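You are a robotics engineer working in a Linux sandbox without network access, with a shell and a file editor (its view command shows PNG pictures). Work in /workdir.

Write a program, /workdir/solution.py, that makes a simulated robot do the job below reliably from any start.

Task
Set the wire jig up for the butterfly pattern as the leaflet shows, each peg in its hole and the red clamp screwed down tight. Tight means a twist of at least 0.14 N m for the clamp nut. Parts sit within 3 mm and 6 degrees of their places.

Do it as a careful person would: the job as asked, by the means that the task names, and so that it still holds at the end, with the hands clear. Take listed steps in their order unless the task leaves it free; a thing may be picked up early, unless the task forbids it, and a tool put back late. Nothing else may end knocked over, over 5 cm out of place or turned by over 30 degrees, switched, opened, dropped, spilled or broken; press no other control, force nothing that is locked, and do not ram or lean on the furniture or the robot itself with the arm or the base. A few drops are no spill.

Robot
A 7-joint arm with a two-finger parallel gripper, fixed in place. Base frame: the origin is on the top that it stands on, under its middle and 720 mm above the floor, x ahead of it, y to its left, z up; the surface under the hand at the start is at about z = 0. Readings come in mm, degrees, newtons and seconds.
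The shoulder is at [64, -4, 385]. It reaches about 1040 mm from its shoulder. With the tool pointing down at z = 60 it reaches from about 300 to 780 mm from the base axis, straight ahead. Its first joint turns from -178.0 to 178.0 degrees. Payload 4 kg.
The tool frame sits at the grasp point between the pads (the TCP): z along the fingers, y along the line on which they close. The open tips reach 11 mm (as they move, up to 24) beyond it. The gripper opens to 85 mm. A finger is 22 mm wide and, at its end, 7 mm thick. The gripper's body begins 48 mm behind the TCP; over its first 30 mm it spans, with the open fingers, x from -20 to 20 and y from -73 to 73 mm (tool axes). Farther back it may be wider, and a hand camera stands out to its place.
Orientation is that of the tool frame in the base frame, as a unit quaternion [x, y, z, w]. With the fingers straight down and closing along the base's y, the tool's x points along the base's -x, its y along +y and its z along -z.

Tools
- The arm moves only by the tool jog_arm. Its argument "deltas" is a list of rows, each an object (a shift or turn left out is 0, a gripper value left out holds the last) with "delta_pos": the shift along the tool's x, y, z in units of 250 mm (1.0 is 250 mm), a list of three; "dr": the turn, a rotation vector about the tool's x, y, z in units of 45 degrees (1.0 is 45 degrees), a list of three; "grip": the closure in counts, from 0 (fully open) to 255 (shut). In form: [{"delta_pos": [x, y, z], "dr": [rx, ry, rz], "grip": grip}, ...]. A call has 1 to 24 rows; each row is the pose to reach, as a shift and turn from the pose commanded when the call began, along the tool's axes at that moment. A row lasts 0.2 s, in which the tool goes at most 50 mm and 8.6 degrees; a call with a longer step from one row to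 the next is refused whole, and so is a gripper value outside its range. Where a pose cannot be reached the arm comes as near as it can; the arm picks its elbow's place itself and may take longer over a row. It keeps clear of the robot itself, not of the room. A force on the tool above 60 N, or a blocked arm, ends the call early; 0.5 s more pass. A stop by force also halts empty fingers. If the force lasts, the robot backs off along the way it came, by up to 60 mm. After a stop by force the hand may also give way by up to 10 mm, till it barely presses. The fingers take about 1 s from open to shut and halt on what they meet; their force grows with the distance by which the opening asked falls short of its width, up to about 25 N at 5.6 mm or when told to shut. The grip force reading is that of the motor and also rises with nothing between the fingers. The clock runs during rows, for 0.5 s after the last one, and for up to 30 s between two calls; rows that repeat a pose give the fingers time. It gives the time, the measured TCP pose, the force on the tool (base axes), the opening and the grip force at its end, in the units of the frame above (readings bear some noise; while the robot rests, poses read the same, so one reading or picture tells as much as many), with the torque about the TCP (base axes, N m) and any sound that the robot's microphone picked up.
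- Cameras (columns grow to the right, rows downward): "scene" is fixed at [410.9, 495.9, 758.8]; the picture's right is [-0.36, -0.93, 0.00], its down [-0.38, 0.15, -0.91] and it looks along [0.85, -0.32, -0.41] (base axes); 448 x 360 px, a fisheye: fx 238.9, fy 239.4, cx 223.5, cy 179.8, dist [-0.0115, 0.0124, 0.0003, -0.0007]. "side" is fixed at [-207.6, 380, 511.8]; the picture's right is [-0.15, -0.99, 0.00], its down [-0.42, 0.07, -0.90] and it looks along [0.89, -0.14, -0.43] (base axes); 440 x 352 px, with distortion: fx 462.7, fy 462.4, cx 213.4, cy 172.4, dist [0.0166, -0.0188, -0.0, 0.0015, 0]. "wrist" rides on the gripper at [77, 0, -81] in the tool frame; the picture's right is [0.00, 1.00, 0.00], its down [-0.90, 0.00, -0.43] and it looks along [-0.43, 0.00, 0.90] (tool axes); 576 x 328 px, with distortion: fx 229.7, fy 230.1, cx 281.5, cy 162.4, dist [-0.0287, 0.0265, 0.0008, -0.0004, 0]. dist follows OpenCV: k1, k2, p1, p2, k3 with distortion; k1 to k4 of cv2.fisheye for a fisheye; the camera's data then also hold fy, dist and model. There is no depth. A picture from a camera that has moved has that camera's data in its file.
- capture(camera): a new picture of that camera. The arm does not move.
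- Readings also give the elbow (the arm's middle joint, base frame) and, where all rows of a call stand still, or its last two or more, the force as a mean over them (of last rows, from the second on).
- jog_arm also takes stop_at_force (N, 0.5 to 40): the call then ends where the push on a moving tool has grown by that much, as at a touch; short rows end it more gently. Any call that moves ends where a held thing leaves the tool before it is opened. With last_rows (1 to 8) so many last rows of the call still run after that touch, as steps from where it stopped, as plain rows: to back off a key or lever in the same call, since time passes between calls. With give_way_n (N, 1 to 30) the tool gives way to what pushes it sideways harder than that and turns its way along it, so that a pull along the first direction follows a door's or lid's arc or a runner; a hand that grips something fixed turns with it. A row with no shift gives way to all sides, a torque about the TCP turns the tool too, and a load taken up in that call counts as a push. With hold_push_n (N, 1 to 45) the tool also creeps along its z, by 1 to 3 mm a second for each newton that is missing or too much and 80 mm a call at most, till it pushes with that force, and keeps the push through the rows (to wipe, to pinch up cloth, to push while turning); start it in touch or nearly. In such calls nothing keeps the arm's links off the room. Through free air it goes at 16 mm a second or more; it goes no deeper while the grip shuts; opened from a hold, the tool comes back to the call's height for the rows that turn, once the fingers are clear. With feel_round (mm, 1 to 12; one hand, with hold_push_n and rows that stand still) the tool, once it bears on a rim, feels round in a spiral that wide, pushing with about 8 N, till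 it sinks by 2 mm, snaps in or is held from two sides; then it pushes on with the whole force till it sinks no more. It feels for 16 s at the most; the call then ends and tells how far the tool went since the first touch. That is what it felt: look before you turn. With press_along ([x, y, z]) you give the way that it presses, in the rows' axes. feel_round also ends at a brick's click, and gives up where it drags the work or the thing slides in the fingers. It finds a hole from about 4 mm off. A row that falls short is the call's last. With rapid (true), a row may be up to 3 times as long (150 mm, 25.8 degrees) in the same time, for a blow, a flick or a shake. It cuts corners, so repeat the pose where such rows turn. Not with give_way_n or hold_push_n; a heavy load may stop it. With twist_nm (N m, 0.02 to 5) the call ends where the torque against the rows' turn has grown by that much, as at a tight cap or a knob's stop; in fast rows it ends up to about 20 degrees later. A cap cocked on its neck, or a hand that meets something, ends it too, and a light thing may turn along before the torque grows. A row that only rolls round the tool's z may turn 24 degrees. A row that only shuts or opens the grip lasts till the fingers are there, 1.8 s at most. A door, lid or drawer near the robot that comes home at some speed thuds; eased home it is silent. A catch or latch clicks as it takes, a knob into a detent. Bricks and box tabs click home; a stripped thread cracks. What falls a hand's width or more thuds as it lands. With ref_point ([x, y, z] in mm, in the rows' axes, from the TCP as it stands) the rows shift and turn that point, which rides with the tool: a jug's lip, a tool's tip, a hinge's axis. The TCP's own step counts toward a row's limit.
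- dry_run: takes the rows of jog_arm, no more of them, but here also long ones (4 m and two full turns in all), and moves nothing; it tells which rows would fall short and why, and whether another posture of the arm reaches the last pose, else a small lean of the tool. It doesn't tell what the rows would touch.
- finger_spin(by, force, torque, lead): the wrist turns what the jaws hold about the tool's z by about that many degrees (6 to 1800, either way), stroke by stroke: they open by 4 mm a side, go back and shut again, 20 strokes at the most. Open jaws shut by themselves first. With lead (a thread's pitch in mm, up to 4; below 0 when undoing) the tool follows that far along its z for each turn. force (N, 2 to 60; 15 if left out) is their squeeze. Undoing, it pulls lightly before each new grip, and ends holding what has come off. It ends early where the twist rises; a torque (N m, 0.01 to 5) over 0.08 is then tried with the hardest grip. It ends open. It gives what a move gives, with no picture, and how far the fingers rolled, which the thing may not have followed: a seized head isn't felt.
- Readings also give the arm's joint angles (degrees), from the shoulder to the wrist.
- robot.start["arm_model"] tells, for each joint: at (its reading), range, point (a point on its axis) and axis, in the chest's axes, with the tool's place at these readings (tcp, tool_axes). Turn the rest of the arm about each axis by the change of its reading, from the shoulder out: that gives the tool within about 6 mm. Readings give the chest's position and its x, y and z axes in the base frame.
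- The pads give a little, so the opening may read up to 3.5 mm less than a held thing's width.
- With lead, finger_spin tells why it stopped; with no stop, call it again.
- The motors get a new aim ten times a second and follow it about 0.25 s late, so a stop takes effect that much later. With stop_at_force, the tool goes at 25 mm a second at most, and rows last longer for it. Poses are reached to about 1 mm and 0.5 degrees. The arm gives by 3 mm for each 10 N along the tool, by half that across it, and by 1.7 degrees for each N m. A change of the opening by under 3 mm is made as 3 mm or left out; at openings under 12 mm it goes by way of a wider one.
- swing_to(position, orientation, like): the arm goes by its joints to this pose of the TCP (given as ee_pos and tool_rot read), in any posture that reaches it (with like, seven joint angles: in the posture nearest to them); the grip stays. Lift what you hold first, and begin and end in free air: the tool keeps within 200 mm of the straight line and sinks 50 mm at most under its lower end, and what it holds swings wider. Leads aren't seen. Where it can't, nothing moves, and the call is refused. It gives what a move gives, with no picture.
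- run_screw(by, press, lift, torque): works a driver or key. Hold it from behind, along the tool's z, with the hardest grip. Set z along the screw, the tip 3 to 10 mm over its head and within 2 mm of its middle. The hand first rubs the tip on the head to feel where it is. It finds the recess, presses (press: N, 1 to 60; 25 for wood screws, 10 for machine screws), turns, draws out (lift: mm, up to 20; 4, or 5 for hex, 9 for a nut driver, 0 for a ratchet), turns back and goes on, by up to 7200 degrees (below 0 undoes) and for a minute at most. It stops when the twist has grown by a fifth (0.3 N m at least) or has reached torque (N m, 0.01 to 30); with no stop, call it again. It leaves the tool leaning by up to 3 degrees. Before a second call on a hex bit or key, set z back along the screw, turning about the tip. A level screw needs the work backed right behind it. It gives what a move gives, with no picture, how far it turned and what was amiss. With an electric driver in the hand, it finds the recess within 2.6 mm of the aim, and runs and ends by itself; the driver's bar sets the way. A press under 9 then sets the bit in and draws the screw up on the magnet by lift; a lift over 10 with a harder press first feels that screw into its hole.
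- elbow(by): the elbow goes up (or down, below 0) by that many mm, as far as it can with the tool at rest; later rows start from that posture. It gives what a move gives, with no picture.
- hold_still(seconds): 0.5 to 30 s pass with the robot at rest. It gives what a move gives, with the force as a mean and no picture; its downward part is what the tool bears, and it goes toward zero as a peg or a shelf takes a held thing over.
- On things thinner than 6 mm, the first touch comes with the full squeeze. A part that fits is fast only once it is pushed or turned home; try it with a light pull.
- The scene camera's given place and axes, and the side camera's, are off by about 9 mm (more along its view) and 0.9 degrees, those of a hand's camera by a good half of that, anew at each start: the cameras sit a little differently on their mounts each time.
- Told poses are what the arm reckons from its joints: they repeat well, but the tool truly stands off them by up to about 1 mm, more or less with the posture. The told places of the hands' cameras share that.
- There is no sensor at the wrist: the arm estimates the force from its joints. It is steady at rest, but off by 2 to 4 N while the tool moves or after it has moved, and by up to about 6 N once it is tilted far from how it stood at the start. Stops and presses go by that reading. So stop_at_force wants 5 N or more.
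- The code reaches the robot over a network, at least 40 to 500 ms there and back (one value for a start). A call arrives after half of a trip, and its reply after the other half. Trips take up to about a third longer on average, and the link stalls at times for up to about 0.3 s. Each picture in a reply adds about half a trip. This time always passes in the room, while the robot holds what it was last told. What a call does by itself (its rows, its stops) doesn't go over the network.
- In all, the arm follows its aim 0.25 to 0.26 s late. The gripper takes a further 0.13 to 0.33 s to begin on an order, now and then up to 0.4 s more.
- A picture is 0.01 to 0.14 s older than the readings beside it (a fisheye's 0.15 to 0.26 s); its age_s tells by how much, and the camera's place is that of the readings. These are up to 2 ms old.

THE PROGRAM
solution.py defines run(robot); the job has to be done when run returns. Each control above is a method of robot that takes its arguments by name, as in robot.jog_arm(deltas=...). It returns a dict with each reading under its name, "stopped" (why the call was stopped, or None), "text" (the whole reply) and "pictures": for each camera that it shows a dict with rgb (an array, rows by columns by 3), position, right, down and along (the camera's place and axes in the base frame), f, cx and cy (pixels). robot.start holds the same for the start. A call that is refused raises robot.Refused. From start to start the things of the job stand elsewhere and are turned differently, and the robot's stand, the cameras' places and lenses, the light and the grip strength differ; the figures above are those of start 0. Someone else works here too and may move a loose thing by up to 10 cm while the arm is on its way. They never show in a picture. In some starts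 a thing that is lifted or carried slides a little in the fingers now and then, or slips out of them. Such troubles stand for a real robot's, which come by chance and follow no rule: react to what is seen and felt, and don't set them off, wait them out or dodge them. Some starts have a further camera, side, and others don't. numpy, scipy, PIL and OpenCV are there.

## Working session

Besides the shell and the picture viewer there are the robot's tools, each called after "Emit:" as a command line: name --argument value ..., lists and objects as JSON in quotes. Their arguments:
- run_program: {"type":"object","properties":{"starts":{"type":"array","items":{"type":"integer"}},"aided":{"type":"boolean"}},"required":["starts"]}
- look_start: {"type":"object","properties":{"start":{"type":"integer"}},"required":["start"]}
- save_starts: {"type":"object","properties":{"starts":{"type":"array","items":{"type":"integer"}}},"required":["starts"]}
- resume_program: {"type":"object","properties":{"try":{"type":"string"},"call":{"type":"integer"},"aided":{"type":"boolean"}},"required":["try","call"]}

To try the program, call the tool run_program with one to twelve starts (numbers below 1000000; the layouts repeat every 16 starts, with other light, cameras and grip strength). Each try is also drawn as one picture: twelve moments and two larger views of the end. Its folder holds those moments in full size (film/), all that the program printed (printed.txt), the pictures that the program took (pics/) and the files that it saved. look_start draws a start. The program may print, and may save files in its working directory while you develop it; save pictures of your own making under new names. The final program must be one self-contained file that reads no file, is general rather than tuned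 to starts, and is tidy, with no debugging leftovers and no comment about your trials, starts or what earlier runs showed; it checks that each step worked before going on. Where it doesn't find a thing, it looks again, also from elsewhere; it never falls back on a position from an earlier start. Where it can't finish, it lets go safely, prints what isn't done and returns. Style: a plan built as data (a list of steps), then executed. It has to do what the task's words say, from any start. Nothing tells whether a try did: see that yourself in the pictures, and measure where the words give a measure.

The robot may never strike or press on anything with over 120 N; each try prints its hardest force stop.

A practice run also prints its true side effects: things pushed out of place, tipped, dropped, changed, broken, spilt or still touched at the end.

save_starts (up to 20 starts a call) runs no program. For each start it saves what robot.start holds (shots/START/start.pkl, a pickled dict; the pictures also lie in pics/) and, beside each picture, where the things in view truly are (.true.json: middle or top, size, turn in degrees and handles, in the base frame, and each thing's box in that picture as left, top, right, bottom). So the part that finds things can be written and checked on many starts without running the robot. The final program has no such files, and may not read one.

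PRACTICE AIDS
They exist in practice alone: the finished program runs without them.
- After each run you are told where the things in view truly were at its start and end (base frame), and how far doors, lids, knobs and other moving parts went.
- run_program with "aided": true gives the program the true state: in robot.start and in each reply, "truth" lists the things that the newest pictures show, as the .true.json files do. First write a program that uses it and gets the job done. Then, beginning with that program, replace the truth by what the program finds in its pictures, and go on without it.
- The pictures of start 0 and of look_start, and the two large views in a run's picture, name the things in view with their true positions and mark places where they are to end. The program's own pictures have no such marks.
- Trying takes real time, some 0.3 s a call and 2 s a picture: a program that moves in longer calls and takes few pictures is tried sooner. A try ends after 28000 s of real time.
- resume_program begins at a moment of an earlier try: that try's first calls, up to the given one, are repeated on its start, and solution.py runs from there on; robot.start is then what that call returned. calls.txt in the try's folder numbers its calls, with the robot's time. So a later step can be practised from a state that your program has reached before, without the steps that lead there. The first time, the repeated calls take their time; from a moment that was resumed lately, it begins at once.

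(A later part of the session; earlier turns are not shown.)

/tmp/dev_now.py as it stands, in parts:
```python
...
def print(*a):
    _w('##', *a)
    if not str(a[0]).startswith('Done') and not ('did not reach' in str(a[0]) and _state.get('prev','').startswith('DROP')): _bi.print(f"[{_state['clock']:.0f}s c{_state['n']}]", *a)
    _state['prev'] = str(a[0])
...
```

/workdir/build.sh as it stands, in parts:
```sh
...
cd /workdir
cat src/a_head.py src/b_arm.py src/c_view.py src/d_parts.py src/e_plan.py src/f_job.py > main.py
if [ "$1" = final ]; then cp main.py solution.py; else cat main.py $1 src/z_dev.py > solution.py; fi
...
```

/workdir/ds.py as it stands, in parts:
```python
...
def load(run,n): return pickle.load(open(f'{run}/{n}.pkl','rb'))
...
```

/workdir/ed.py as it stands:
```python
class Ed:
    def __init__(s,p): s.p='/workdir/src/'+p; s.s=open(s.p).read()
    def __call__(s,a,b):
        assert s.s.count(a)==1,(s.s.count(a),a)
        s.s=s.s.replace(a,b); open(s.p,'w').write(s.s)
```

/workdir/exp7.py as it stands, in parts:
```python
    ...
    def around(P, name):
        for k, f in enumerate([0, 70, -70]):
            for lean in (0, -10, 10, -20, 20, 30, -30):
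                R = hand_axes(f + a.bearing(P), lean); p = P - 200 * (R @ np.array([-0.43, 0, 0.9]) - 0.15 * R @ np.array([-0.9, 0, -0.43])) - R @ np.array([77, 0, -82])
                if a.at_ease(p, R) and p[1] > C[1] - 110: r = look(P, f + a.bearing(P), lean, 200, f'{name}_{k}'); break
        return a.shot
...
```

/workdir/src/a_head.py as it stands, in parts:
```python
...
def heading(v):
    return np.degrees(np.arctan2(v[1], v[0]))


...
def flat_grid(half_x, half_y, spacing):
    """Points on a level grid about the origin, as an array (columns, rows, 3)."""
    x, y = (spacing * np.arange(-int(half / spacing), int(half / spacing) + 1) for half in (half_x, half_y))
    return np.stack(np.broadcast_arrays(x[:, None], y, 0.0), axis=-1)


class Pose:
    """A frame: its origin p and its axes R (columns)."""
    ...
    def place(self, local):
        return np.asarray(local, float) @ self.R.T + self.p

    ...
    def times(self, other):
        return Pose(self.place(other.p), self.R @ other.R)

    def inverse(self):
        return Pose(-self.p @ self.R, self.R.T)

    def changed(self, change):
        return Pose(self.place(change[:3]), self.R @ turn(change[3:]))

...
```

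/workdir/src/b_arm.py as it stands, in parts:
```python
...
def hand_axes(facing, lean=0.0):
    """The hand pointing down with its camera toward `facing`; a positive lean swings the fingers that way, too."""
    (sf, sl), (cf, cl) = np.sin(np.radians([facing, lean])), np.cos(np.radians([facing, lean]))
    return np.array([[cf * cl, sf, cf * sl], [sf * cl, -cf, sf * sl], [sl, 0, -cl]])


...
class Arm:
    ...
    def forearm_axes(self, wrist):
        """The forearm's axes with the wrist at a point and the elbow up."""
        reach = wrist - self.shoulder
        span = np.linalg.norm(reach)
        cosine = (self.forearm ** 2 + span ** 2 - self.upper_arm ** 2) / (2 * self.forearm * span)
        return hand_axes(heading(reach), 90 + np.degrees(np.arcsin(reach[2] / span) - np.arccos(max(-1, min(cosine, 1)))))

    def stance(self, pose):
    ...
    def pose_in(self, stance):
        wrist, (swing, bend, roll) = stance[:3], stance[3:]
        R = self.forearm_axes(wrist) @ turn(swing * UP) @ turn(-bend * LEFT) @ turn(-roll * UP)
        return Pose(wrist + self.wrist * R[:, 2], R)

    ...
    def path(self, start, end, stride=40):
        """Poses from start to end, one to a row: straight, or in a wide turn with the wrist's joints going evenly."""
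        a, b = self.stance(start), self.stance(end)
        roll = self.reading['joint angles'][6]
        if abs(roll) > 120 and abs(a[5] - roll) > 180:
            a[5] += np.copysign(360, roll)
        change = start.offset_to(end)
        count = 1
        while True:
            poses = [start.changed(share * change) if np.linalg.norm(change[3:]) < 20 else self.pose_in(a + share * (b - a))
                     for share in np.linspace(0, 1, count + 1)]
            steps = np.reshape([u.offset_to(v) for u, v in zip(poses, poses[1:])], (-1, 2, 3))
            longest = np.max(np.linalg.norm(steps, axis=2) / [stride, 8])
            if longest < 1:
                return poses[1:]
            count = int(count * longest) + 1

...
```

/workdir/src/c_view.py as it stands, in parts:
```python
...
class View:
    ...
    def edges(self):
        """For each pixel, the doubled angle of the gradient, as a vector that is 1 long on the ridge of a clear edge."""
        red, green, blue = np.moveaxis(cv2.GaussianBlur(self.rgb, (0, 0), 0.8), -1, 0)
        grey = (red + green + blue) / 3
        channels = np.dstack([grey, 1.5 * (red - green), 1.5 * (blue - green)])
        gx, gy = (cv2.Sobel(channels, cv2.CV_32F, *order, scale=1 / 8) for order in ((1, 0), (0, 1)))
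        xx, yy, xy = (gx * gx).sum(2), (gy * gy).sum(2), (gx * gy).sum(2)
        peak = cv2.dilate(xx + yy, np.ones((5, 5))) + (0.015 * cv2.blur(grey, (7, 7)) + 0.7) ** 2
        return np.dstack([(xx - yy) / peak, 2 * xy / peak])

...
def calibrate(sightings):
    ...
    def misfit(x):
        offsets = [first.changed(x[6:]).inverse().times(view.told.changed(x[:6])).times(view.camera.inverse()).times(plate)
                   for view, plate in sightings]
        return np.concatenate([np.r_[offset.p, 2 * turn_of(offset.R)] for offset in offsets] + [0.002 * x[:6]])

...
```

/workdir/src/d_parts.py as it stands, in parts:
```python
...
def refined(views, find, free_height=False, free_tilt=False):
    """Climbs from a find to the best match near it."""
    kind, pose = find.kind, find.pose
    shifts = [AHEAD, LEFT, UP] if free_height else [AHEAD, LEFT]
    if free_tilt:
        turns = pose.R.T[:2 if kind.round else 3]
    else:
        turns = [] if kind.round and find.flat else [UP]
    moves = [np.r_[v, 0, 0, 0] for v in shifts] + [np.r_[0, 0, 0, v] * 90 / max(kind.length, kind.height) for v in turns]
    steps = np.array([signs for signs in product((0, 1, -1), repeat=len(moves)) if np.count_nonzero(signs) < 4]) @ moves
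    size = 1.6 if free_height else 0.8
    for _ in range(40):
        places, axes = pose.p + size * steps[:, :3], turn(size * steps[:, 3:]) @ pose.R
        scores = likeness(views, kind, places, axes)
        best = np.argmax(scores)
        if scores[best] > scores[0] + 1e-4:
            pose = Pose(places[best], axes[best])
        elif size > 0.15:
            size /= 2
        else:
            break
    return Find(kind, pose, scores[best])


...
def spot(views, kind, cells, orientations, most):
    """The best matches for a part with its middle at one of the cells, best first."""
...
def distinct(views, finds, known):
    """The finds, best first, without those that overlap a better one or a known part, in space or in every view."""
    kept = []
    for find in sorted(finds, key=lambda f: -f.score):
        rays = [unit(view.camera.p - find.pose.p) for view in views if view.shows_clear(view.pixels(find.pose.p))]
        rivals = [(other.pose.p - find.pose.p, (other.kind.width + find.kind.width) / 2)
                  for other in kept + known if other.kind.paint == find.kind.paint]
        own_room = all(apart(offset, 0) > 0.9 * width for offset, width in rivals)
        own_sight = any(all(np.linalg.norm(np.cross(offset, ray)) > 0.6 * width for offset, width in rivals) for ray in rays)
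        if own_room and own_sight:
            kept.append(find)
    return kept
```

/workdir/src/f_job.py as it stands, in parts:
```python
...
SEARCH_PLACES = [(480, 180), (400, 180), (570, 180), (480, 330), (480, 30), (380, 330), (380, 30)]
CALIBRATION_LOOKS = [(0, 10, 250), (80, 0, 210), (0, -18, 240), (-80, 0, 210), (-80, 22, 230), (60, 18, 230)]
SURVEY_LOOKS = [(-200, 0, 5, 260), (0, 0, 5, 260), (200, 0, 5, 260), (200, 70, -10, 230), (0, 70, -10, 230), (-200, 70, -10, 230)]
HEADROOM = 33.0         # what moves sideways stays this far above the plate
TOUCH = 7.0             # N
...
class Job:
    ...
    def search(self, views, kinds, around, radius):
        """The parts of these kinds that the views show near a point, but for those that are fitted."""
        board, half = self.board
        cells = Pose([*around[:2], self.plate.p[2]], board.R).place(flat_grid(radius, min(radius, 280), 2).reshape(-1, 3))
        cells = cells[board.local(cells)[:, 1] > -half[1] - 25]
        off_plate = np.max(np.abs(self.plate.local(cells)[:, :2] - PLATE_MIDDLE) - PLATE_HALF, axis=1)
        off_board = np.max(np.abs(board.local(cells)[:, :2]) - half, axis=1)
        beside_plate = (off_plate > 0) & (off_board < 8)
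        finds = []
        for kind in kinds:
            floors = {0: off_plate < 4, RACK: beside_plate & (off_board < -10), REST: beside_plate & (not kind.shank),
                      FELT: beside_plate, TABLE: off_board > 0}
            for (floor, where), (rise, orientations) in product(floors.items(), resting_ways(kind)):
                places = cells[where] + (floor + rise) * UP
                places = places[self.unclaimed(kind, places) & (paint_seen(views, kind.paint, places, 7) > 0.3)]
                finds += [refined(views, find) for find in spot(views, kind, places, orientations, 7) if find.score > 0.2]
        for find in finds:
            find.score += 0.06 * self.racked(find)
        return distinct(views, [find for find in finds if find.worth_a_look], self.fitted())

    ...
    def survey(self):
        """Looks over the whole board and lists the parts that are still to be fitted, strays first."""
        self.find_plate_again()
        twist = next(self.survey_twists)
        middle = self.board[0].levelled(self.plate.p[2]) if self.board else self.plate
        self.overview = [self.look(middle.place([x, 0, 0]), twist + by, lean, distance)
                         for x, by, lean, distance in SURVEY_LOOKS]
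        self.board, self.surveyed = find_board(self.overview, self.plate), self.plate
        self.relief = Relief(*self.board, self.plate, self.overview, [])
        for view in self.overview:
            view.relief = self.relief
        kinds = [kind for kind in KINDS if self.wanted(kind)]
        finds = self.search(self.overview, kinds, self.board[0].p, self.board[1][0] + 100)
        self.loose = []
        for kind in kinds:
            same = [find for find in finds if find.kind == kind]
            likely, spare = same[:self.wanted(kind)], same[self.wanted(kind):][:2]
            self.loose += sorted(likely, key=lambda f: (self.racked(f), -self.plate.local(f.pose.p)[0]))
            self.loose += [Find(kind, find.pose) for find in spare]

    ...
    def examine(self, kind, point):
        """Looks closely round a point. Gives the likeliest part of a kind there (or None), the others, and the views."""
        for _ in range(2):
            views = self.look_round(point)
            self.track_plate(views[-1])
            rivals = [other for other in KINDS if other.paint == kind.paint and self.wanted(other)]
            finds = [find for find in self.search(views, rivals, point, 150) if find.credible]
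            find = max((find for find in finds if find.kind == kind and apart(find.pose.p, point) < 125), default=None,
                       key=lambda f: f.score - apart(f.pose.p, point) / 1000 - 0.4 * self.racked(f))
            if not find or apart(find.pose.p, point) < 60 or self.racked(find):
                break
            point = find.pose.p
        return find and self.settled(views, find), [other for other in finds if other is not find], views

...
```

View /workdir/start0/pics/000_scene.png

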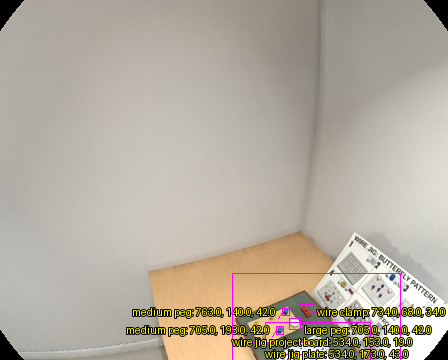

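View /workdir/view/leaf.png

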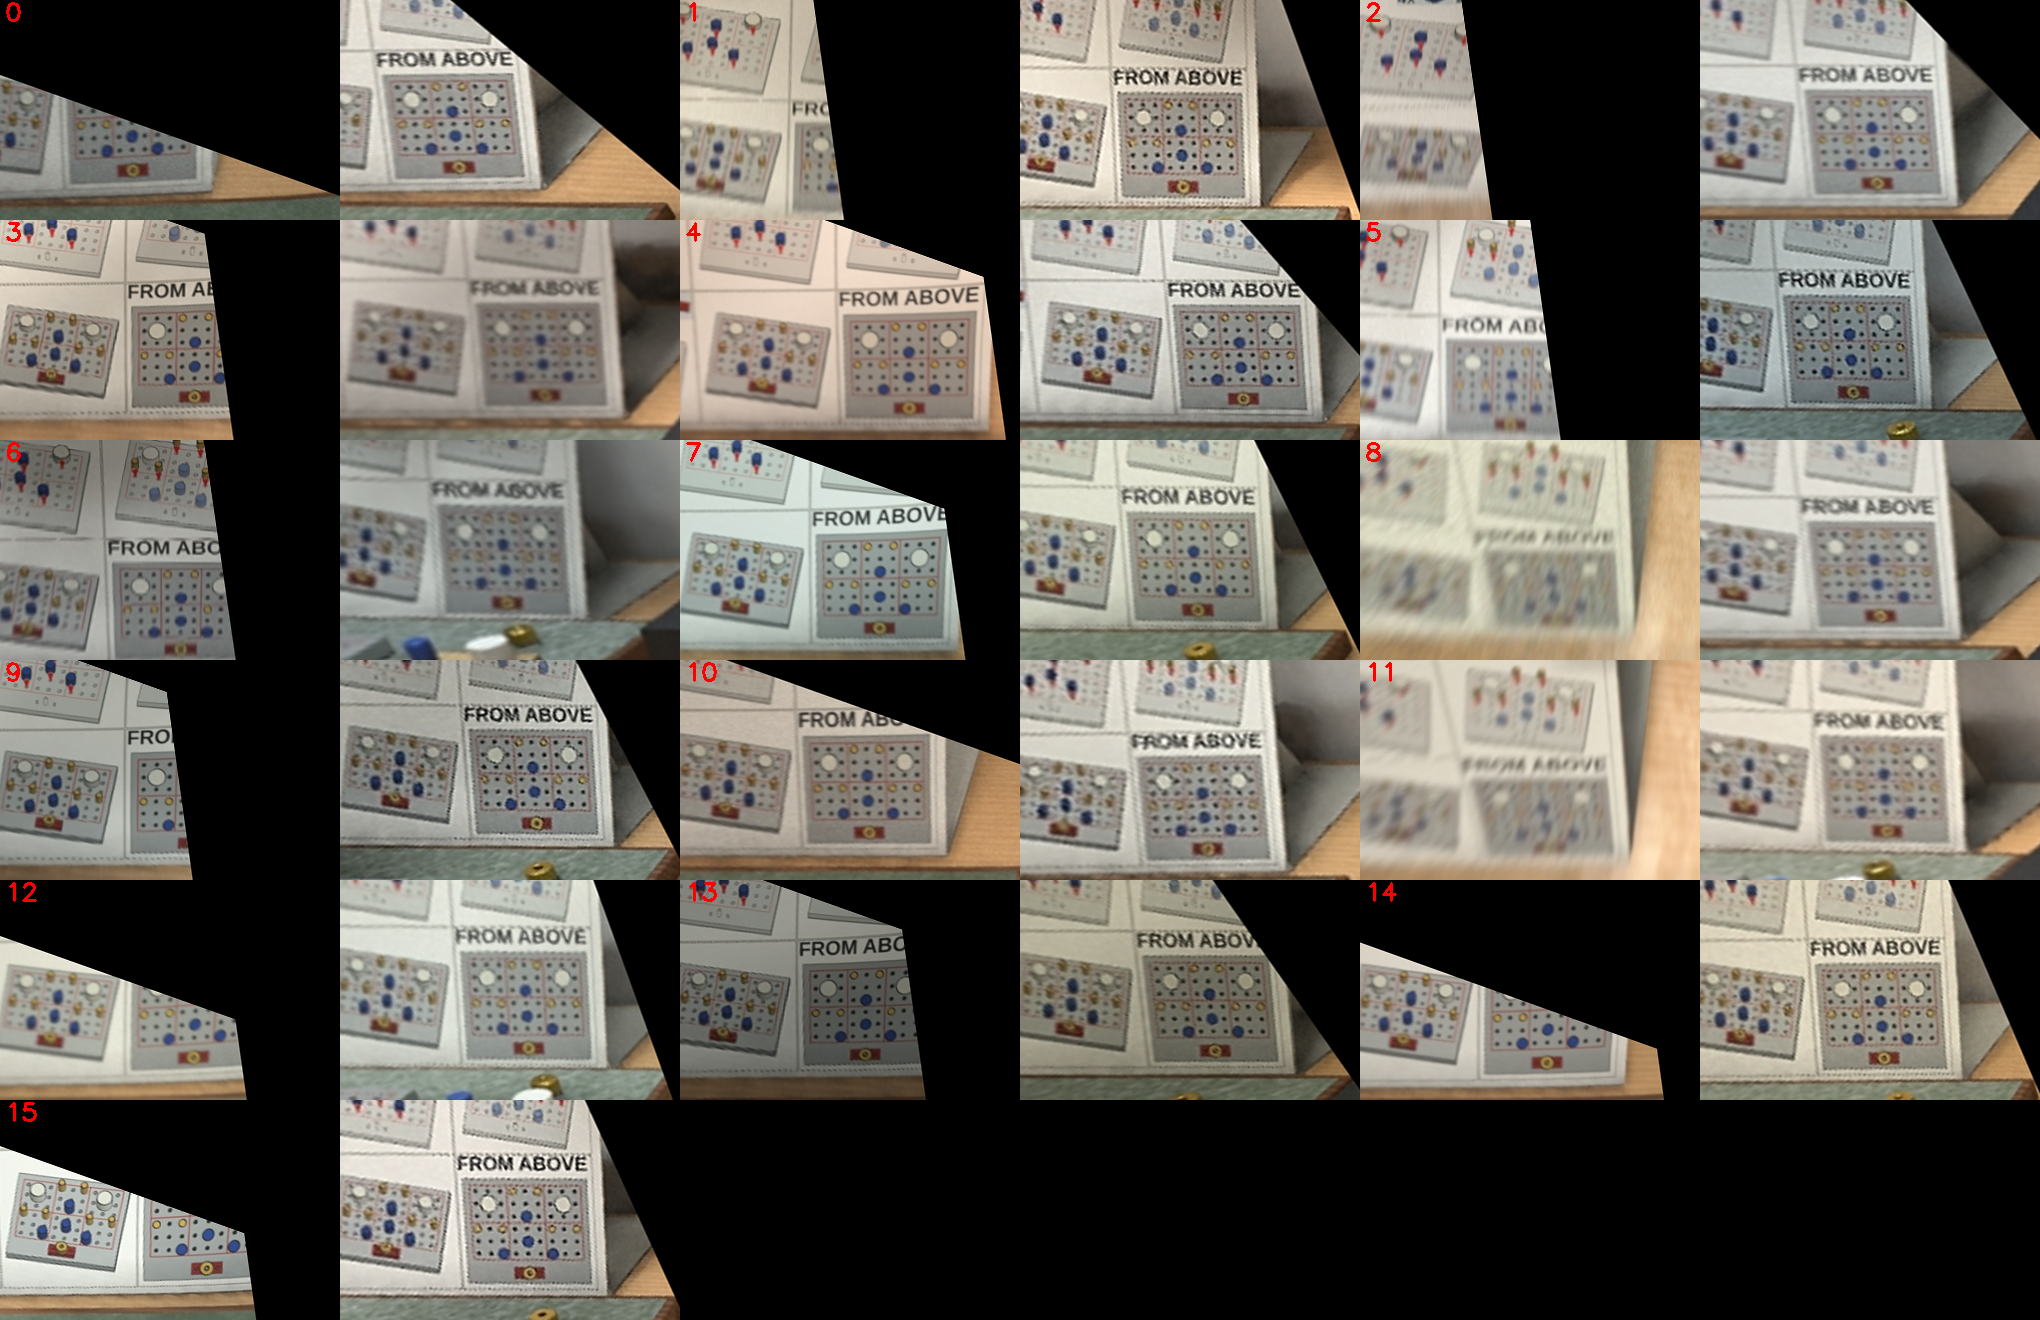

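```bash
cd /workdir && cat > e2.py <<'E'
from ed import Ed
e=Ed('b_arm.py')
e('''        return hand_axes(heading(reach), 90 + np.degrees(np.arcsin(reach[2] / span) - np.arccos(max(-1, min(cosine, 1)))))
''','''        slope = np.arcsin(reach[2] / span) - np.arccos(np.clip(cosine, -1, 1))
        return hand_axes(heading(reach), 90 + np.degrees(slope))
''')
e('''        count = 1
        while True:
            poses = [start.changed(share * change) if np.linalg.norm(change[3:]) < 20 else self.pose_in(a + share * (b - a))
''','''        straight, count = np.linalg.norm(change[3:]) < 20, 1
        while True:
            poses = [start.changed(share * change) if straight else self.pose_in(a + share * (b - a))
''')
e=Ed('c_view.py')
e('''"""For each pixel, the doubled angle of the gradient, as a vector that is 1 long on the ridge of a clear edge."""''','''"""For each pixel, the doubled angle of the gradient, as a vector that is 1 long on a clear edge."""''')
e('''        offsets = [first.changed(x[6:]).inverse().times(view.told.changed(x[:6])).times(view.camera.inverse()).times(plate)
                   for view, plate in sightings]
''','''        common = first.changed(x[6:]).inverse()
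        offsets = [common.times(view.told.changed(x[:6])).times(view.camera.inverse()).times(plate)
                   for view, plate in sightings]
''')
e=Ed('d_parts.py')
e('''    moves = [np.r_[v, 0, 0, 0] for v in shifts] + [np.r_[0, 0, 0, v] * 90 / max(kind.length, kind.height) for v in turns]
''','''    degrees_per_mm = 90 / max(kind.length, kind.height)
    moves = [np.r_[v, 0, 0, 0] for v in shifts] + [np.r_[0, 0, 0, v] * degrees_per_mm for v in turns]
''')
e('''        own_sight = any(all(np.linalg.norm(np.cross(offset, ray)) > 0.6 * width for offset, width in rivals) for ray in rays)
''','''        own_sight = any(all(np.linalg.norm(np.cross(offset, ray)) > 0.6 * width for offset, width in rivals)
                        for ray in rays)
''')
e=Ed('f_job.py')
e('''CALIBRATION_LOOKS = [(0, 10, 250), (80, 0, 210), (0, -18, 240), (-80, 0, 210), (-80, 22, 230), (60, 18, 230)]
SURVEY_LOOKS = [(-200, 0, 5, 260), (0, 0, 5, 260), (200, 0, 5, 260), (200, 70, -10, 230), (0, 70, -10, 230), (-200, 70, -10, 230)]
''','''# A look is given as twist, lean and distance; one of the survey also has its place along the board.
CALIBRATION_LOOKS = [(0, 10, 250), (80, 0, 210), (0, -18, 240), (-80, 0, 210), (-80, 22, 230), (60, 18, 230)]
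SURVEY_LOOKS = [(0, 5, 260, x) for x in (-200, 0, 200)] + [(70, -10, 230, x) for x in (200, 0, -200)]
''')
e('for x, by, lean, distance in SURVEY_LOOKS','for by, lean, distance, x in SURVEY_LOOKS')
e('''        cells = Pose([*around[:2], self.plate.p[2]], board.R).place(flat_grid(radius, min(radius, 280), 2).reshape(-1, 3))
''','''        area = flat_grid(radius, min(radius, 280), 2).reshape(-1, 3)
        cells = Pose([*around[:2], self.plate.p[2]], board.R).place(area)
''')
e('''                finds += [refined(views, find) for find in spot(views, kind, places, orientations, 7) if find.score > 0.2]
''','''                spotted = spot(views, kind, places, orientations, 7)
                finds += [refined(views, find) for find in spotted if find.score > 0.2]
''')
e('''"""Looks closely round a point. Gives the likeliest part of a kind there (or None), the others, and the views."""''','''"""Looks closely round a point. Gives the likeliest part of a kind there or None, the others, the views."""''')
E
python3 e2.py && awk 'length>120 {print FILENAME":"FNR": "length}' src/[a-f]_*.py; ./build.sh x3.py
```

```text
(no output)
```

Emit:
run_program --starts '[21,25,28,31,15]' --aided true

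```text
start 21: the program ran to its end; ended at 1879 s after 1003 calls; force stops 0; side effects: none; picture: runs/025_start21/film.png
truly, at the start (base frame, mm): large peg middle [705.0, 190.0, 42.0], turned -180.0 degrees; large peg middle [305.0, 190.0, 42.0], turned -180.0 degrees; medium peg middle [763.0, 190.0, 42.0], turned -180.0 degrees; medium peg middle [363.0, 190.0, 42.0], turned -180.0 degrees; medium peg middle [705.0, 248.0, 42.0], turned -180.0 degrees; medium peg middle [305.0, 248.0, 42.0], turned -180.0 degrees; small peg middle [763.0, 248.0, 42.0], turned 180.0 degrees; small peg middle [363.0, 248.0, 42.0], turned 180.0 degrees; small peg middle [705.0, 306.0, 42.0], turned 180.0 degrees; small peg middle [305.0, 306.0, 42.0], turned 180.0 degrees; small peg middle [763.0, 306.0, 42.0], turned 180.0 degrees; small peg middle [363.0, 306.0, 42.0], turned 180.0 degrees; wire clamp middle [734.0, 118.0, 34.0], turned 180.0 degrees; clamp nut middle [334.0, 118.0, 34.0], turned 180.0 degrees; wire jig leaflet middle [569.0, -61.0, 133.0], turned 180.0 degrees; wire jig plate middle [534.0, 223.0, 43.0], turned 180.0 degrees
truly, at the end (base frame, mm): large peg middle [594.0, 179.0, 44.0], turned -180.0 degrees; large peg middle [474.0, 179.0, 44.0], turned 4.0 degrees; medium peg middle [574.0, 259.0, 44.0], turned -165.0 degrees; medium peg middle [534.0, 199.0, 44.0], turned 45.0 degrees; medium peg middle [533.0, 239.0, 44.0], turned 163.0 degrees; medium peg middle [493.0, 259.0, 44.0], turned 165.0 degrees; small peg middle [574.0, 219.0, 44.0], turned -73.0 degrees; small peg middle [514.0, 159.0, 44.0], turned 150.0 degrees; small peg middle [554.0, 159.0, 44.0], turned 37.0 degrees; small peg middle [453.0, 219.0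, 44.0], turned 165.0 degrees; small peg middle [614.0, 219.0, 44.0], turned 132.0 degrees; small peg middle [494.0, 219.0, 44.0], turned 51.0 degrees; wire clamp middle [534.0, 291.0, 45.0], turned 0.0 degrees; clamp nut middle [534.0, 290.0, 56.0], turned 13.0 degrees; wire jig plate middle [534.0, 223.0, 43.0], turned -180.0 degrees; wire jig project board middle [534.0, 203.0, 19.0], turned 180.0 degrees
[139s c76] DROP large peg at [-114.  -25.]
[171s c94] The large peg did not come up in the hand.
[199s c109] The large peg did not come up in the hand.
[228s c126] The large peg did not come up in the hand.
[258s c143] The large peg did not come up in the hand.
[291s c161] The large peg did not come up in the hand.
[322s c178] The large peg did not come up in the hand.
[353s c194] The large peg did not come up in the hand.
[380s c209] The large peg did not come up in the hand.
[408s c225] The large peg did not come up in the hand.
[442s c244] The large peg did not come up in the hand.
[474s c259] The large peg did not come up in the hand.
[573s c321] DROP medium peg at [171.  39.]
[623s c354] Laying the medium peg on the felt for a better grip.
[706s c403] DROP medium peg at [-17. -11.]
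[841s c484] DROP small peg at [77.  9.]
[879s c507] Laying the small peg on the felt for a better grip.
[958s c556] DROP small peg at [227.  39.]
[988s c574] The small peg did not come up in the hand.
[1066s c619] DROP small peg at [ 20. -50.]
[1099s c641] Laying the small peg on the felt for a better grip.
[1210s c706] DROP small peg at [-171.   97.]
[1363s c785] DROP clamp at [ 0. 81.]
[1587s c934] DROP clamp nut at [ 3. 83.]
[1879s c1003] The butterfly pattern is set up and the clamp is tight.
felt 1

start 25: the program ran to its end; ended at 1196 s after 532 calls; force stops 0; side effects: none; picture: runs/025_start25/film.png
truly, at the start (base frame, mm): large peg middle [705.0, 140.0, 42.0], turned -180.0 degrees; large peg middle [305.0, 140.0, 42.0], turned -180.0 degrees; medium peg middle [763.0, 140.0, 42.0], turned -180.0 degrees; medium peg middle [363.0, 140.0, 42.0], turned -180.0 degrees; medium peg middle [705.0, 198.0, 42.0], turned -180.0 degrees; medium peg middle [305.0, 198.0, 42.0], turned -180.0 degrees; small peg middle [763.0, 198.0, 42.0], turned 180.0 degrees; small peg middle [363.0, 198.0, 42.0], turned 180.0 degrees; small peg middle [705.0, 256.0, 42.0], turned 180.0 degrees; small peg middle [305.0, 256.0, 42.0], turned 180.0 degrees; small peg middle [763.0, 256.0, 42.0], turned 180.0 degrees; small peg middle [363.0, 256.0, 42.0], turned 180.0 degrees; wire clamp middle [734.0, 68.0, 34.0], turned 180.0 degrees; clamp nut middle [334.0, 68.0, 34.0], turned 180.0 degrees; wire jig plate middle [534.0, 173.0, 43.0], turned 180.0 degrees; wire jig project board middle [534.0, 153.0, 19.0], turned 180.0 degrees
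truly, at the end (base frame, mm): large peg middle [517.0, -12.0, 16.0], turned -95.0 degrees; large peg middle [594.0, 129.0, 44.0], turned 165.0 degrees; medium peg middle [763.0, 140.0, 42.0], turned -180.0 degrees; medium peg middle [363.0, 140.0, 42.0], turned -180.0 degrees; medium peg middle [705.0, 198.0, 42.0], turned -180.0 degrees; medium peg middle [305.0, 198.0, 42.0], turned -180.0 degrees; small peg middle [763.0, 198.0, 42.0], turned -180.0 degrees; small peg middle [363.0, 198.0, 42.0], turned -180.0 degrees; small peg middle [705.0, 256.0, 42.0], turned -180.0 degrees; small peg middle [305.0, 256.0, 42.0], turned -180.0 degrees; small peg middle [763.0, 256.0, 42.0], turned -180.0 degrees; small peg middle [363.0, 256.0, 42.0], turned -180.0 degrees; wire clamp middle [734.0, 68.0, 34.0], turned -180.0 degrees; clamp nut middle [334.0, 68.0, 34.0], turned -180.0 degrees; wire jig plate middle [534.0, 173.0, 43.0], turned -180.0 degrees; wire jig project board middle [534.0, 153.0, 19.0], turned -180.0 degrees
[124s c57] DROP large peg at [171. -19.]
[172s c80] Laying the large peg on the felt for a better grip.
[233s c109] Laying the large peg on the felt for a better grip.
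[280s c133] STOP stopped in row 4: the held thing left the tool; the commanded pose is now the me
[280s c133] The large peg did not reach its place.
[331s c164] No way to grip the large peg where it lies.
[640s c298] The large peg did not come up in the hand.
[1190s c531] STUCK the large peg could not be fitted
[1190s c531] Stopping: the large peg could not be fitted
[1196s c532] Not done: fit the large peg at (-60, -30); fit the medium peg at (40, 50); fit the medium peg at (0, 30); fit the medium peg at (0, -10); fit the medium peg at (-40, 50); fit the small peg at (80, 10); fit the small peg at (40, 10); fit the small peg at (20, -50); fit the small peg at (-20, -50); fit the small peg at (-40, 10); fit the small peg at (-80, 10); fit the clamp at (0, 81); fit the clamp nut at (0, 81); tighten the clamp nut at (0, 81)
felt 0

start 28: the program ran to its end; ended at 1653 s after 833 calls; force stops 0; side effects: none; picture: runs/025_start28/film.png
truly, at the start (base frame, mm): large peg middle [705.0, 140.0, 42.0], turned -180.0 degrees; large peg middle [305.0, 140.0, 42.0], turned -180.0 degrees; medium peg middle [763.0, 140.0, 42.0], turned -180.0 degrees; medium peg middle [363.0, 140.0, 42.0], turned -180.0 degrees; medium peg middle [705.0, 198.0, 42.0], turned -180.0 degrees; medium peg middle [305.0, 198.0, 42.0], turned -180.0 degrees; small peg middle [763.0, 198.0, 42.0], turned 180.0 degrees; small peg middle [363.0, 198.0, 42.0], turned 180.0 degrees; small peg middle [705.0, 256.0, 42.0], turned 180.0 degrees; small peg middle [305.0, 256.0, 42.0], turned 180.0 degrees; small peg middle [763.0, 256.0, 42.0], turned 180.0 degrees; small peg middle [363.0, 256.0, 42.0], turned 180.0 degrees; wire clamp middle [734.0, 68.0, 34.0],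 turned 180.0 degrees; clamp nut middle [334.0, 68.0, 34.0], turned 180.0 degrees; wire jig plate middle [534.0, 173.0, 43.0], turned 180.0 degrees; wire jig project board middle [534.0, 153.0, 19.0], turned 180.0 degrees
truly, at the end (base frame, mm): large peg middle [594.0, 129.0, 44.0], turned -89.0 degrees; large peg middle [474.0, 129.0, 44.0], turned -94.0 degrees; medium peg middle [574.0, 209.0, 44.0], turned -180.0 degrees; medium peg middle [534.0, 149.0, 44.0], turned 165.0 degrees; medium peg middle [534.0, 189.0, 44.0], turned 122.0 degrees; medium peg middle [494.0, 209.0, 44.0], turned 94.0 degrees; small peg middle [575.0, 169.0, 44.0], turned 64.0 degrees; small peg middle [514.0, 109.0, 44.0], turned 40.0 degrees; small peg middle [554.0, 109.0, 44.0], turned 143.0 degrees; small peg middle [455.0, 169.0, 44.0], turned 122.0 degrees; small peg middle [614.0, 169.0, 44.0], turned 180.0 degrees; small peg middle [494.0, 169.0, 44.0], turned 150.0 degrees; wire clamp middle [534.0, 240.0, 45.0], turned -180.0 degrees; clamp nut middle [534.0, 240.0, 56.0], turned -104.0 degrees; wire jig plate middle [534.0, 173.0, 43.0], turned 180.0 degrees; wire jig project board middle [534.0, 153.0, 19.0], turned -180.0 degrees
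[111s c54] DROP large peg at [ 97. -27.]
[165s c85] Laying the large peg on the felt for a better grip.
[253s c135] DROP large peg at [-75. -28.]
[365s c187] Laying the large peg on the felt for a better grip.
[484s c255] DROP medium peg at [57. 33.]
[596s c324] DROP medium peg at [-227.   42.]
[724s c394] DROP small peg at [76. 15.]
[761s c417] Laying the small peg on the felt for a better grip.
[848s c467] DROP small peg at [130.  57.]
[883s c488] Laying the small peg on the felt for a better grip.
[978s c539] DROP small peg at [-18. -50.]
[1108s c619] DROP small peg at [-228.   99.]
[1217s c681] DROP clamp at [157. -55.]
[1258s c704] The clamp did not come up in the hand.
[1361s c765] DROP clamp nut at [-97.  -3.]
[1653s c833] The butterfly pattern is set up and the clamp is tight.
felt 1

start 31: the program ran to its end; ended at 1077 s after 427 calls; force stops 0; side effects: none; picture: runs/025_start31/film.png
truly, at the start (base frame, mm): large peg middle [705.0, 140.0, 42.0], turned -180.0 degrees; large peg middle [305.0, 140.0, 42.0], turned -180.0 degrees; medium peg middle [763.0, 140.0, 42.0], turned -180.0 degrees; medium peg middle [363.0, 140.0, 42.0], turned -180.0 degrees; medium peg middle [705.0, 198.0, 42.0], turned -180.0 degrees; medium peg middle [305.0, 198.0, 42.0], turned -180.0 degrees; small peg middle [763.0, 198.0, 42.0], turned 180.0 degrees; small peg middle [363.0, 198.0, 42.0], turned 180.0 degrees; small peg middle [705.0, 256.0, 42.0], turned 180.0 degrees; small peg middle [305.0, 256.0, 42.0], turned 180.0 degrees; small peg middle [763.0, 256.0, 42.0], turned 180.0 degrees; small peg middle [363.0, 256.0, 42.0], turned 180.0 degrees; wire clamp middle [734.0, 68.0, 34.0], turned 180.0 degrees; clamp nut middle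 [334.0, 68.0, 34.0], turned 180.0 degrees; wire jig plate middle [534.0, 173.0, 43.0], turned 180.0 degrees; wire jig project board middle [534.0, 153.0, 19.0], turned 180.0 degrees
truly, at the end (base frame, mm): large peg middle [594.0, 129.0, 44.0], turned 117.0 degrees; large peg middle [402.0, -13.0, 14.0], turned 93.0 degrees; medium peg middle [763.0, 140.0, 42.0], turned -180.0 degrees; medium peg middle [363.0, 140.0, 42.0], turned -180.0 degrees; medium peg middle [705.0, 198.0, 42.0], turned -180.0 degrees; medium peg middle [305.0, 198.0, 42.0], turned -180.0 degrees; small peg middle [763.0, 198.0, 42.0], turned -180.0 degrees; small peg middle [363.0, 198.0, 42.0], turned -180.0 degrees; small peg middle [705.0, 256.0, 42.0], turned -180.0 degrees; small peg middle [305.0, 256.0, 42.0], turned -180.0 degrees; small peg middle [763.0, 256.0, 42.0], turned -180.0 degrees; small peg middle [363.0, 256.0, 42.0], turned -180.0 degrees; wire clamp middle [734.0, 68.0, 34.0], turned -180.0 degrees; clamp nut middle [334.0, 68.0, 34.0], turned -180.0 degrees; wire jig plate middle [534.0, 173.0, 43.0], turned -180.0 degrees; wire jig project board middle [534.0, 153.0, 19.0], turned -180.0 degrees
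[109s c58] DROP large peg at [171. -20.]
[165s c90] Laying the large peg on the felt for a better grip.
[248s c138] DROP large peg at [-57. -29.]
[1046s c426] STUCK the large peg could not be fitted
[1046s c426] Stopping: the large peg could not be fitted
[1077s c427] Not done: fit the large peg at (-60, -30); fit the medium peg at (40, 50); fit the medium peg at (0, 30); fit the medium peg at (0, -10); fit the medium peg at (-40, 50); fit the small peg at (80, 10); fit the small peg at (40, 10); fit the small peg at (20, -50); fit the small peg at (-20, -50); fit the small peg at (-40, 10); fit the small peg at (-80, 10); fit the clamp at (0, 81); fit the clamp nut at (0, 81); tighten the clamp nut at (0, 81)
felt 0

start 15: the program ran to its end; ended at 1511 s after 732 calls; force stops 0; side effects: none; picture: runs/025_start15/film.png
truly, at the start (base frame, mm): large peg middle [705.0, 140.0, 42.0], turned -180.0 degrees; large peg middle [305.0, 140.0, 42.0], turned -180.0 degrees; medium peg middle [763.0, 140.0, 42.0], turned -180.0 degrees; medium peg middle [363.0, 140.0, 42.0], turned -180.0 degrees; medium peg middle [705.0, 198.0, 42.0], turned -180.0 degrees; medium peg middle [305.0, 198.0, 42.0], turned -180.0 degrees; small peg middle [763.0, 198.0, 42.0], turned 180.0 degrees; small peg middle [363.0, 198.0, 42.0], turned 180.0 degrees; small peg middle [705.0, 256.0, 42.0], turned 180.0 degrees; small peg middle [305.0, 256.0, 42.0], turned 180.0 degrees; small peg middle [763.0, 256.0, 42.0], turned 180.0 degrees; small peg middle [363.0, 256.0, 42.0], turned 180.0 degrees; wire clamp middle [734.0, 68.0, 34.0], turned 180.0 degrees; clamp nut middle [334.0, 68.0, 34.0], turned 180.0 degrees; wire jig plate middle [534.0, 173.0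, 43.0], turned 180.0 degrees; wire jig project board middle [534.0, 153.0, 19.0], turned 180.0 degrees
truly, at the end (base frame, mm): large peg middle [595.0, 129.0, 44.0], turned -180.0 degrees; large peg middle [474.0, 129.0, 44.0], turned 158.0 degrees; medium peg middle [574.0, 209.0, 44.0], turned -180.0 degrees; medium peg middle [534.0, 149.0, 44.0], turned 137.0 degrees; medium peg middle [534.0, 189.0, 44.0], turned -180.0 degrees; medium peg middle [494.0, 209.0, 44.0], turned 166.0 degrees; small peg middle [614.0, 169.0, 44.0], turned -180.0 degrees; small peg middle [514.0, 109.0, 44.0], turned 165.0 degrees; small peg middle [554.0, 109.0, 44.0], turned -2.0 degrees; small peg middle [454.0, 169.0, 44.0], turned 122.0 degrees; small peg middle [575.0, 169.0, 44.0], turned -177.0 degrees; small peg middle [494.0, 169.0, 44.0], turned 24.0 degrees; wire clamp middle [534.0, 241.0, 45.0], turned 0.0 degrees; clamp nut middle [534.0, 240.0, 56.0], turned -60.0 degrees; wire jig plate middle [534.0, 173.0, 43.0], turned -180.0 degrees; wire jig project board middle [534.0, 153.0, 19.0], turned 180.0 degrees
[146s c76] DROP large peg at [-226.  -17.]
[181s c94] Laying the large peg on the felt for a better grip.
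[242s c125] Laying the large peg on the felt for a better grip.
[399s c211] DROP medium peg at [-74. -13.]
[449s c242] Laying the medium peg on the felt for a better grip.
[662s c351] DROP small peg at [171.  97.]
[711s c381] Laying the small peg on the felt for a better grip.
[836s c453] DROP small peg at [-102.   47.]
[869s c472] Laying the small peg on the felt for a better grip.
[877s c474] STOP stopped in row 16: the held thing left the tool; the commanded pose is now the m
[910s c494] Laying the small peg on the felt for a better grip.
[1000s c545] DROP small peg at [-145.   50.]
[1106s c604] DROP clamp at [196. -90.]
[1205s c663] DROP clamp nut at [-68.  21.]
[1511s c732] The butterfly pattern is set up and the clamp is tight.
felt 3
```

```bash
cd /workdir && python3 t16.py 025_start21 025_start25 025_start31 | cut -c1-190 | sed -E 's/([0-9]\.[0-9])[0-9]{4,}/\1/g' | grep -E "large|runs|No way" | head -50
```

```text
runs/025_start21
    DROP large peg at [-114.  -25.]
  c90 large p [-133, -37, 38] ax[-1.0, 0.2, -0.0] s0.50 err [5, -5, 2] tilt 47 | h-10 l-5 sp28 o42 x0 c9 | s0.42 -0.16 32.5 39.7 F
  c106 large p [-133, -35, 38] ax[1.0, -0.0, 0.0] s0.47 err [-7, -3, 2] tilt 47 | h-3 l-30 sp28 o42 x-4 c27 | -0.54 32.5 39.7 F
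  c122 large p [-132, -35, 38] ax[1.0, -0.1, 0.0] s0.50 err [-6, -2, 2] tilt 47 | h-7 l-45 sp28 o42 x-1 c38 | 0.12 31.5 39.4 F
  c139 large p [-133, -35, 38] ax[-1.0, 0.1, -0.0] s0.49 err [5, -4, 2] tilt 47 | h-7 l-5 sp28 o42 x-6 c12 | s0.38 -0.46 31.2 40.1 F
  c157 large p [-132, -35, 41] ax[-1.0, 0.2, -0.0] s0.49 err [6, -4, 5] tilt 47 | h-9 l-5 sp28 o42 x6 c12 | s0.47 0.34 32.5 39.7 F
  c174 large p [-132, -35, 38] ax[-1.0, 0.2, -0.0] s0.48 err [5, -5, 2] tilt 47 | h-12 l-5 sp28 o42 x-12 c33 | s0.40 -0.26 32.0 39.8 F
  c190 large p [-132, -34, 38] ax[-1.0, 0.1, -0.0] s0.50 err [5, -4, 2] tilt 47 | h-8 l-5 sp28 o42 x0 c33 | s0.47 0.84 32.8 39.9 F
  c206 large p [-133, -35, 38] ax[1.0, -0.1, 0.0] s0.49 err [-7, -3, 2] tilt 47 | h-7 l-30 sp28 o42 x-9 c37 | -0.24 32.5 40.1 F
  c221 large p [-133, -35, 38] ax[1.0, -0.1, 0.0] s0.48 err [-7, -3, 2] tilt 47 | h-8 l-45 sp28 o42 x-6 c50 | 0.02 32.0 40.2 F
  c238 large p [-132, -35, 38] ax[-1.0, 0.1, -0.0] s0.48 err [6, -4, 2] tilt 47 | h-5 l-5 sp28 o42 x-6 c47 | s0.39 -0.46 22.5 39.7 F
  c256 large p [-118, -11, 34] ax[0.0, -0.0, -1.0] s0.47 err [1, 0, 4] tilt 47 | h0 l-35 sp28 o42 x3 c32 | -0.12 32.5 39.9 F
  c272 large p [-116, -11, 41] ax[0.4, -0.6, 0.7] s0.69 err [0, 1, 1] tilt 47 | h125 l5 sp28 o42 x-0 c52 | s0.72 0.04 27.5 39.8 T
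runs/025_start25
    DROP large peg at [171. -19.]
  c72 large p [117, 2, 40] ax[-0.6, 0.0, -0.8] s0.55 err [8, -1, 9] tilt 46 | h176 l-30 sp28 o42 x0 c77 | 0.22 27.5 31.1 T
  c102 large p [130, -100, 38] ax[-0.0, -1.0, 0.0] s0.68 err [0, -1, 0] tilt 90 | h-90 l0 sp28 o42 x0 c14 | s0.68 0.23 27.5 31.7 T
  c126 large p [51, -108, 38] ax[1.0, -0.0, 0.0] s0.67 err [0, -1, 0] tilt 90 | h-0 l-30 sp28 o42 x-4 c24 | 0.02 27.5 31.5 T
    No way to grip the large peg where it lies.
  c296 large p [197, 108, 38] ax[-0.0, 1.0, -0.0] s0.29 err [137, 132, -6] tilt 0 | h1 l5 sp32 o46 x-6 c84 | s0.00 46.4 0.0 F
    STUCK the large peg could not be fitted
runs/025_start31
    DROP large peg at [171. -20.]
  c84 large p [125, 30, 38] ax[0.9, 0.4, 0.0] s0.70 err [0, 1, 0] tilt 90 | h21 l0 sp28 o42 x0 c1 | s0.67 0.24 27.5 24.7 T
  c105 large p [51, -110, 38] ax[1.0, 0.0, 0.0] s0.72 err [0, 0, 0] tilt 90 | h0 l-30 sp28 o42 x-4 c24 | 0.22 27.5 25.0 T
    DROP large peg at [-57. -29.]
    STUCK the large peg could not be fitted
```

View /workdir/runs/025_start31/film.png

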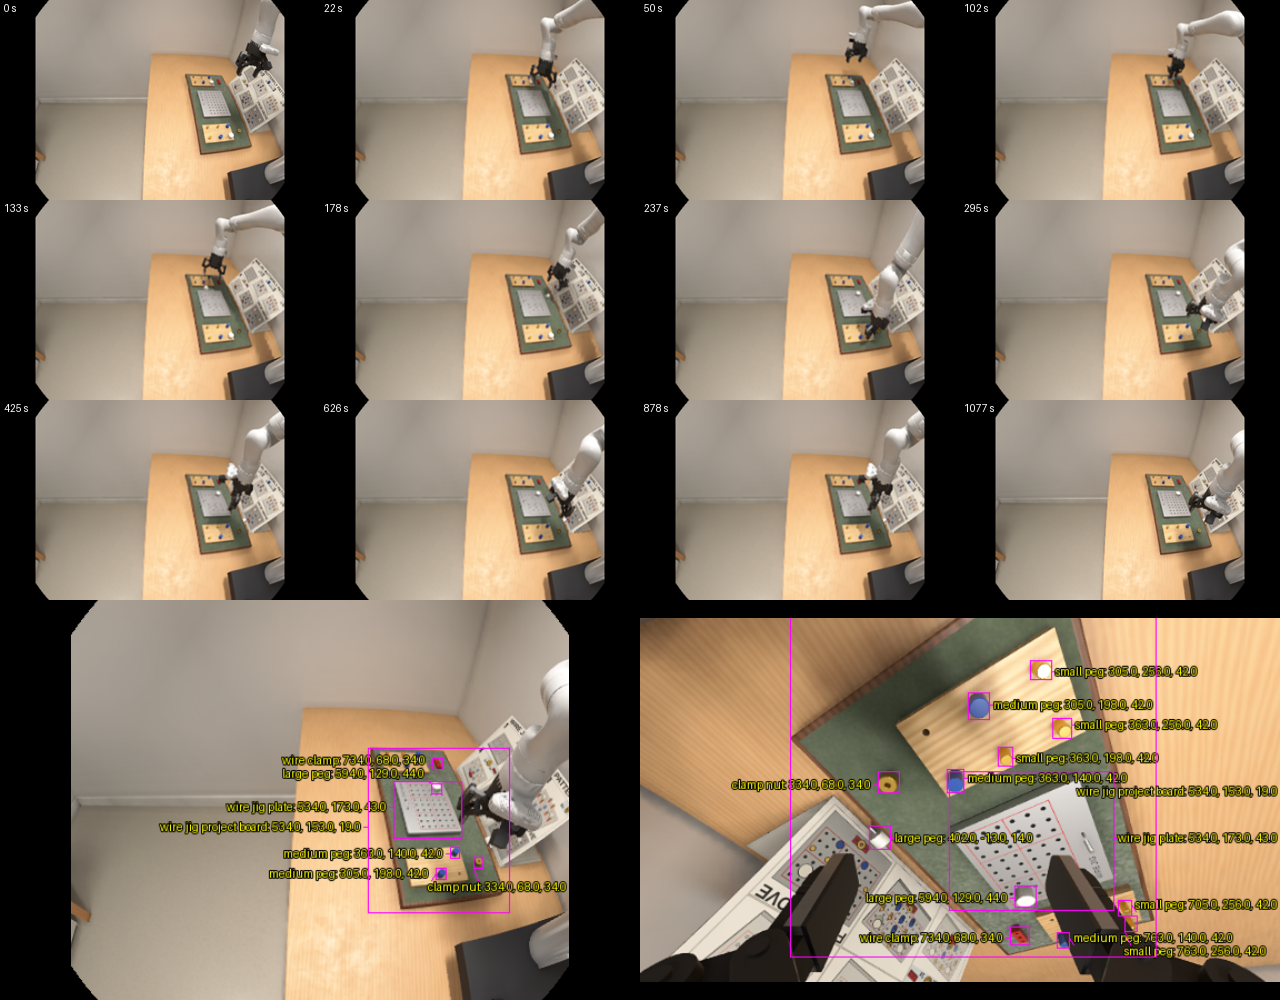

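```bash
cd /workdir && for r in runs/01[5-9]_* runs/02*; do grep -nE "left the tool|Done: fit" $r/log.txt | awk -v r=$r '/Done/{n++} /left the tool/{print r, "step", n+0, $3, $4, $5}' ; done; python3 t16.py '01[89]_*' '02*' 2>/dev/null | grep -oE "^  c[0-9]+ (large|medium|small).*tilt [0-9]+" | awk '{print $2, $NF}' | sort | uniq -c | awk '{printf "%s:%s(%s) ", $2,$3,$1}'; echo; python3 - <<'E'
import json,glob
for s in range(16):
    out=set()
    for f in glob.glob(f'/workdir/shots/{s}/pics/*.true.json')+glob.glob(f'/workdir/shots/{s}/*.true.json'):
        d=json.load(open(f)); d=d if isinstance(d,list) else d.get('things',d)
        for t in d:
            if 'leaflet' in t['name'] or 'board' in t['name']: out.add((t['name'][9:16],tuple(t.get('centre',t.get('middle'))),tuple(t.get('size',()))))
    print(s,sorted(out))
E
```

```text
runs/017_start4 step 13 c220 t393.9 jog_arm
runs/020_start17 step 2 c217 t532.5 jog_arm
runs/024_start25 step 4 c215 t434.1 jog_arm
runs/024_start27 step 10 c460 t863.7 jog_arm
runs/025_start15 step 10 c474 t877.0 jog_arm
runs/025_start25 step 0 c133 t280.3 jog_arm
large:0(3) large:154(1) large:155(1) large:180(10) large:46(1) large:47(15) large:90(51) large:98(1) medium:0(1) medium:102(1) medium:112(1) medium:180(4) medium:90(48) medium:91(1) small:0(3) small:126(1) small:180(1) small:90(137) 
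0 [('project', (534.0, 153.0, 19.0), (590.0, 300.0, 38.0))]
1 [('leaflet', (495.0, -117.0, 133.0), (420.0, 193.0, 265.0))]
2 [('leaflet', (484.0, -69.0, 133.0), (420.0, 193.0, 265.0)), ('project', (484.0, 203.0, 19.0), (590.0, 300.0, 38.0))]
3 [('project', (484.0, 253.0, 19.0), (590.0, 300.0, 38.0))]
4 [('project', (534.0, 153.0, 19.0), (590.0, 300.0, 38.0))]
5 [('leaflet', (569.0, -61.0, 133.0), (420.0, 193.0, 265.0))]
6 [('leaflet', (547.0, -115.0, 133.0), (420.0, 193.0, 265.0))]
7 [('project', (534.0, 103.0, 19.0), (590.0, 300.0, 38.0))]
8 [('leaflet', (534.0, -122.0, 133.0), (420.0, 193.0, 265.0))]
9 [('project', (534.0, 153.0, 19.0), (590.0, 300.0, 38.0))]
10 []
11 [('leaflet', (534.0, -122.0, 133.0), (420.0, 193.0, 265.0))]
12 [('project', (534.0, 153.0, 19.0), (590.0, 300.0, 38.0))]
13 [('project', (534.0, 153.0, 19.0), (590.0, 300.0, 38.0))]
14 [('project', (534.0, 153.0, 19.0), (590.0, 300.0, 38.0))]
15 [('project', (534.0, 153.0, 19.0), (590.0, 300.0, 38.0))]
```

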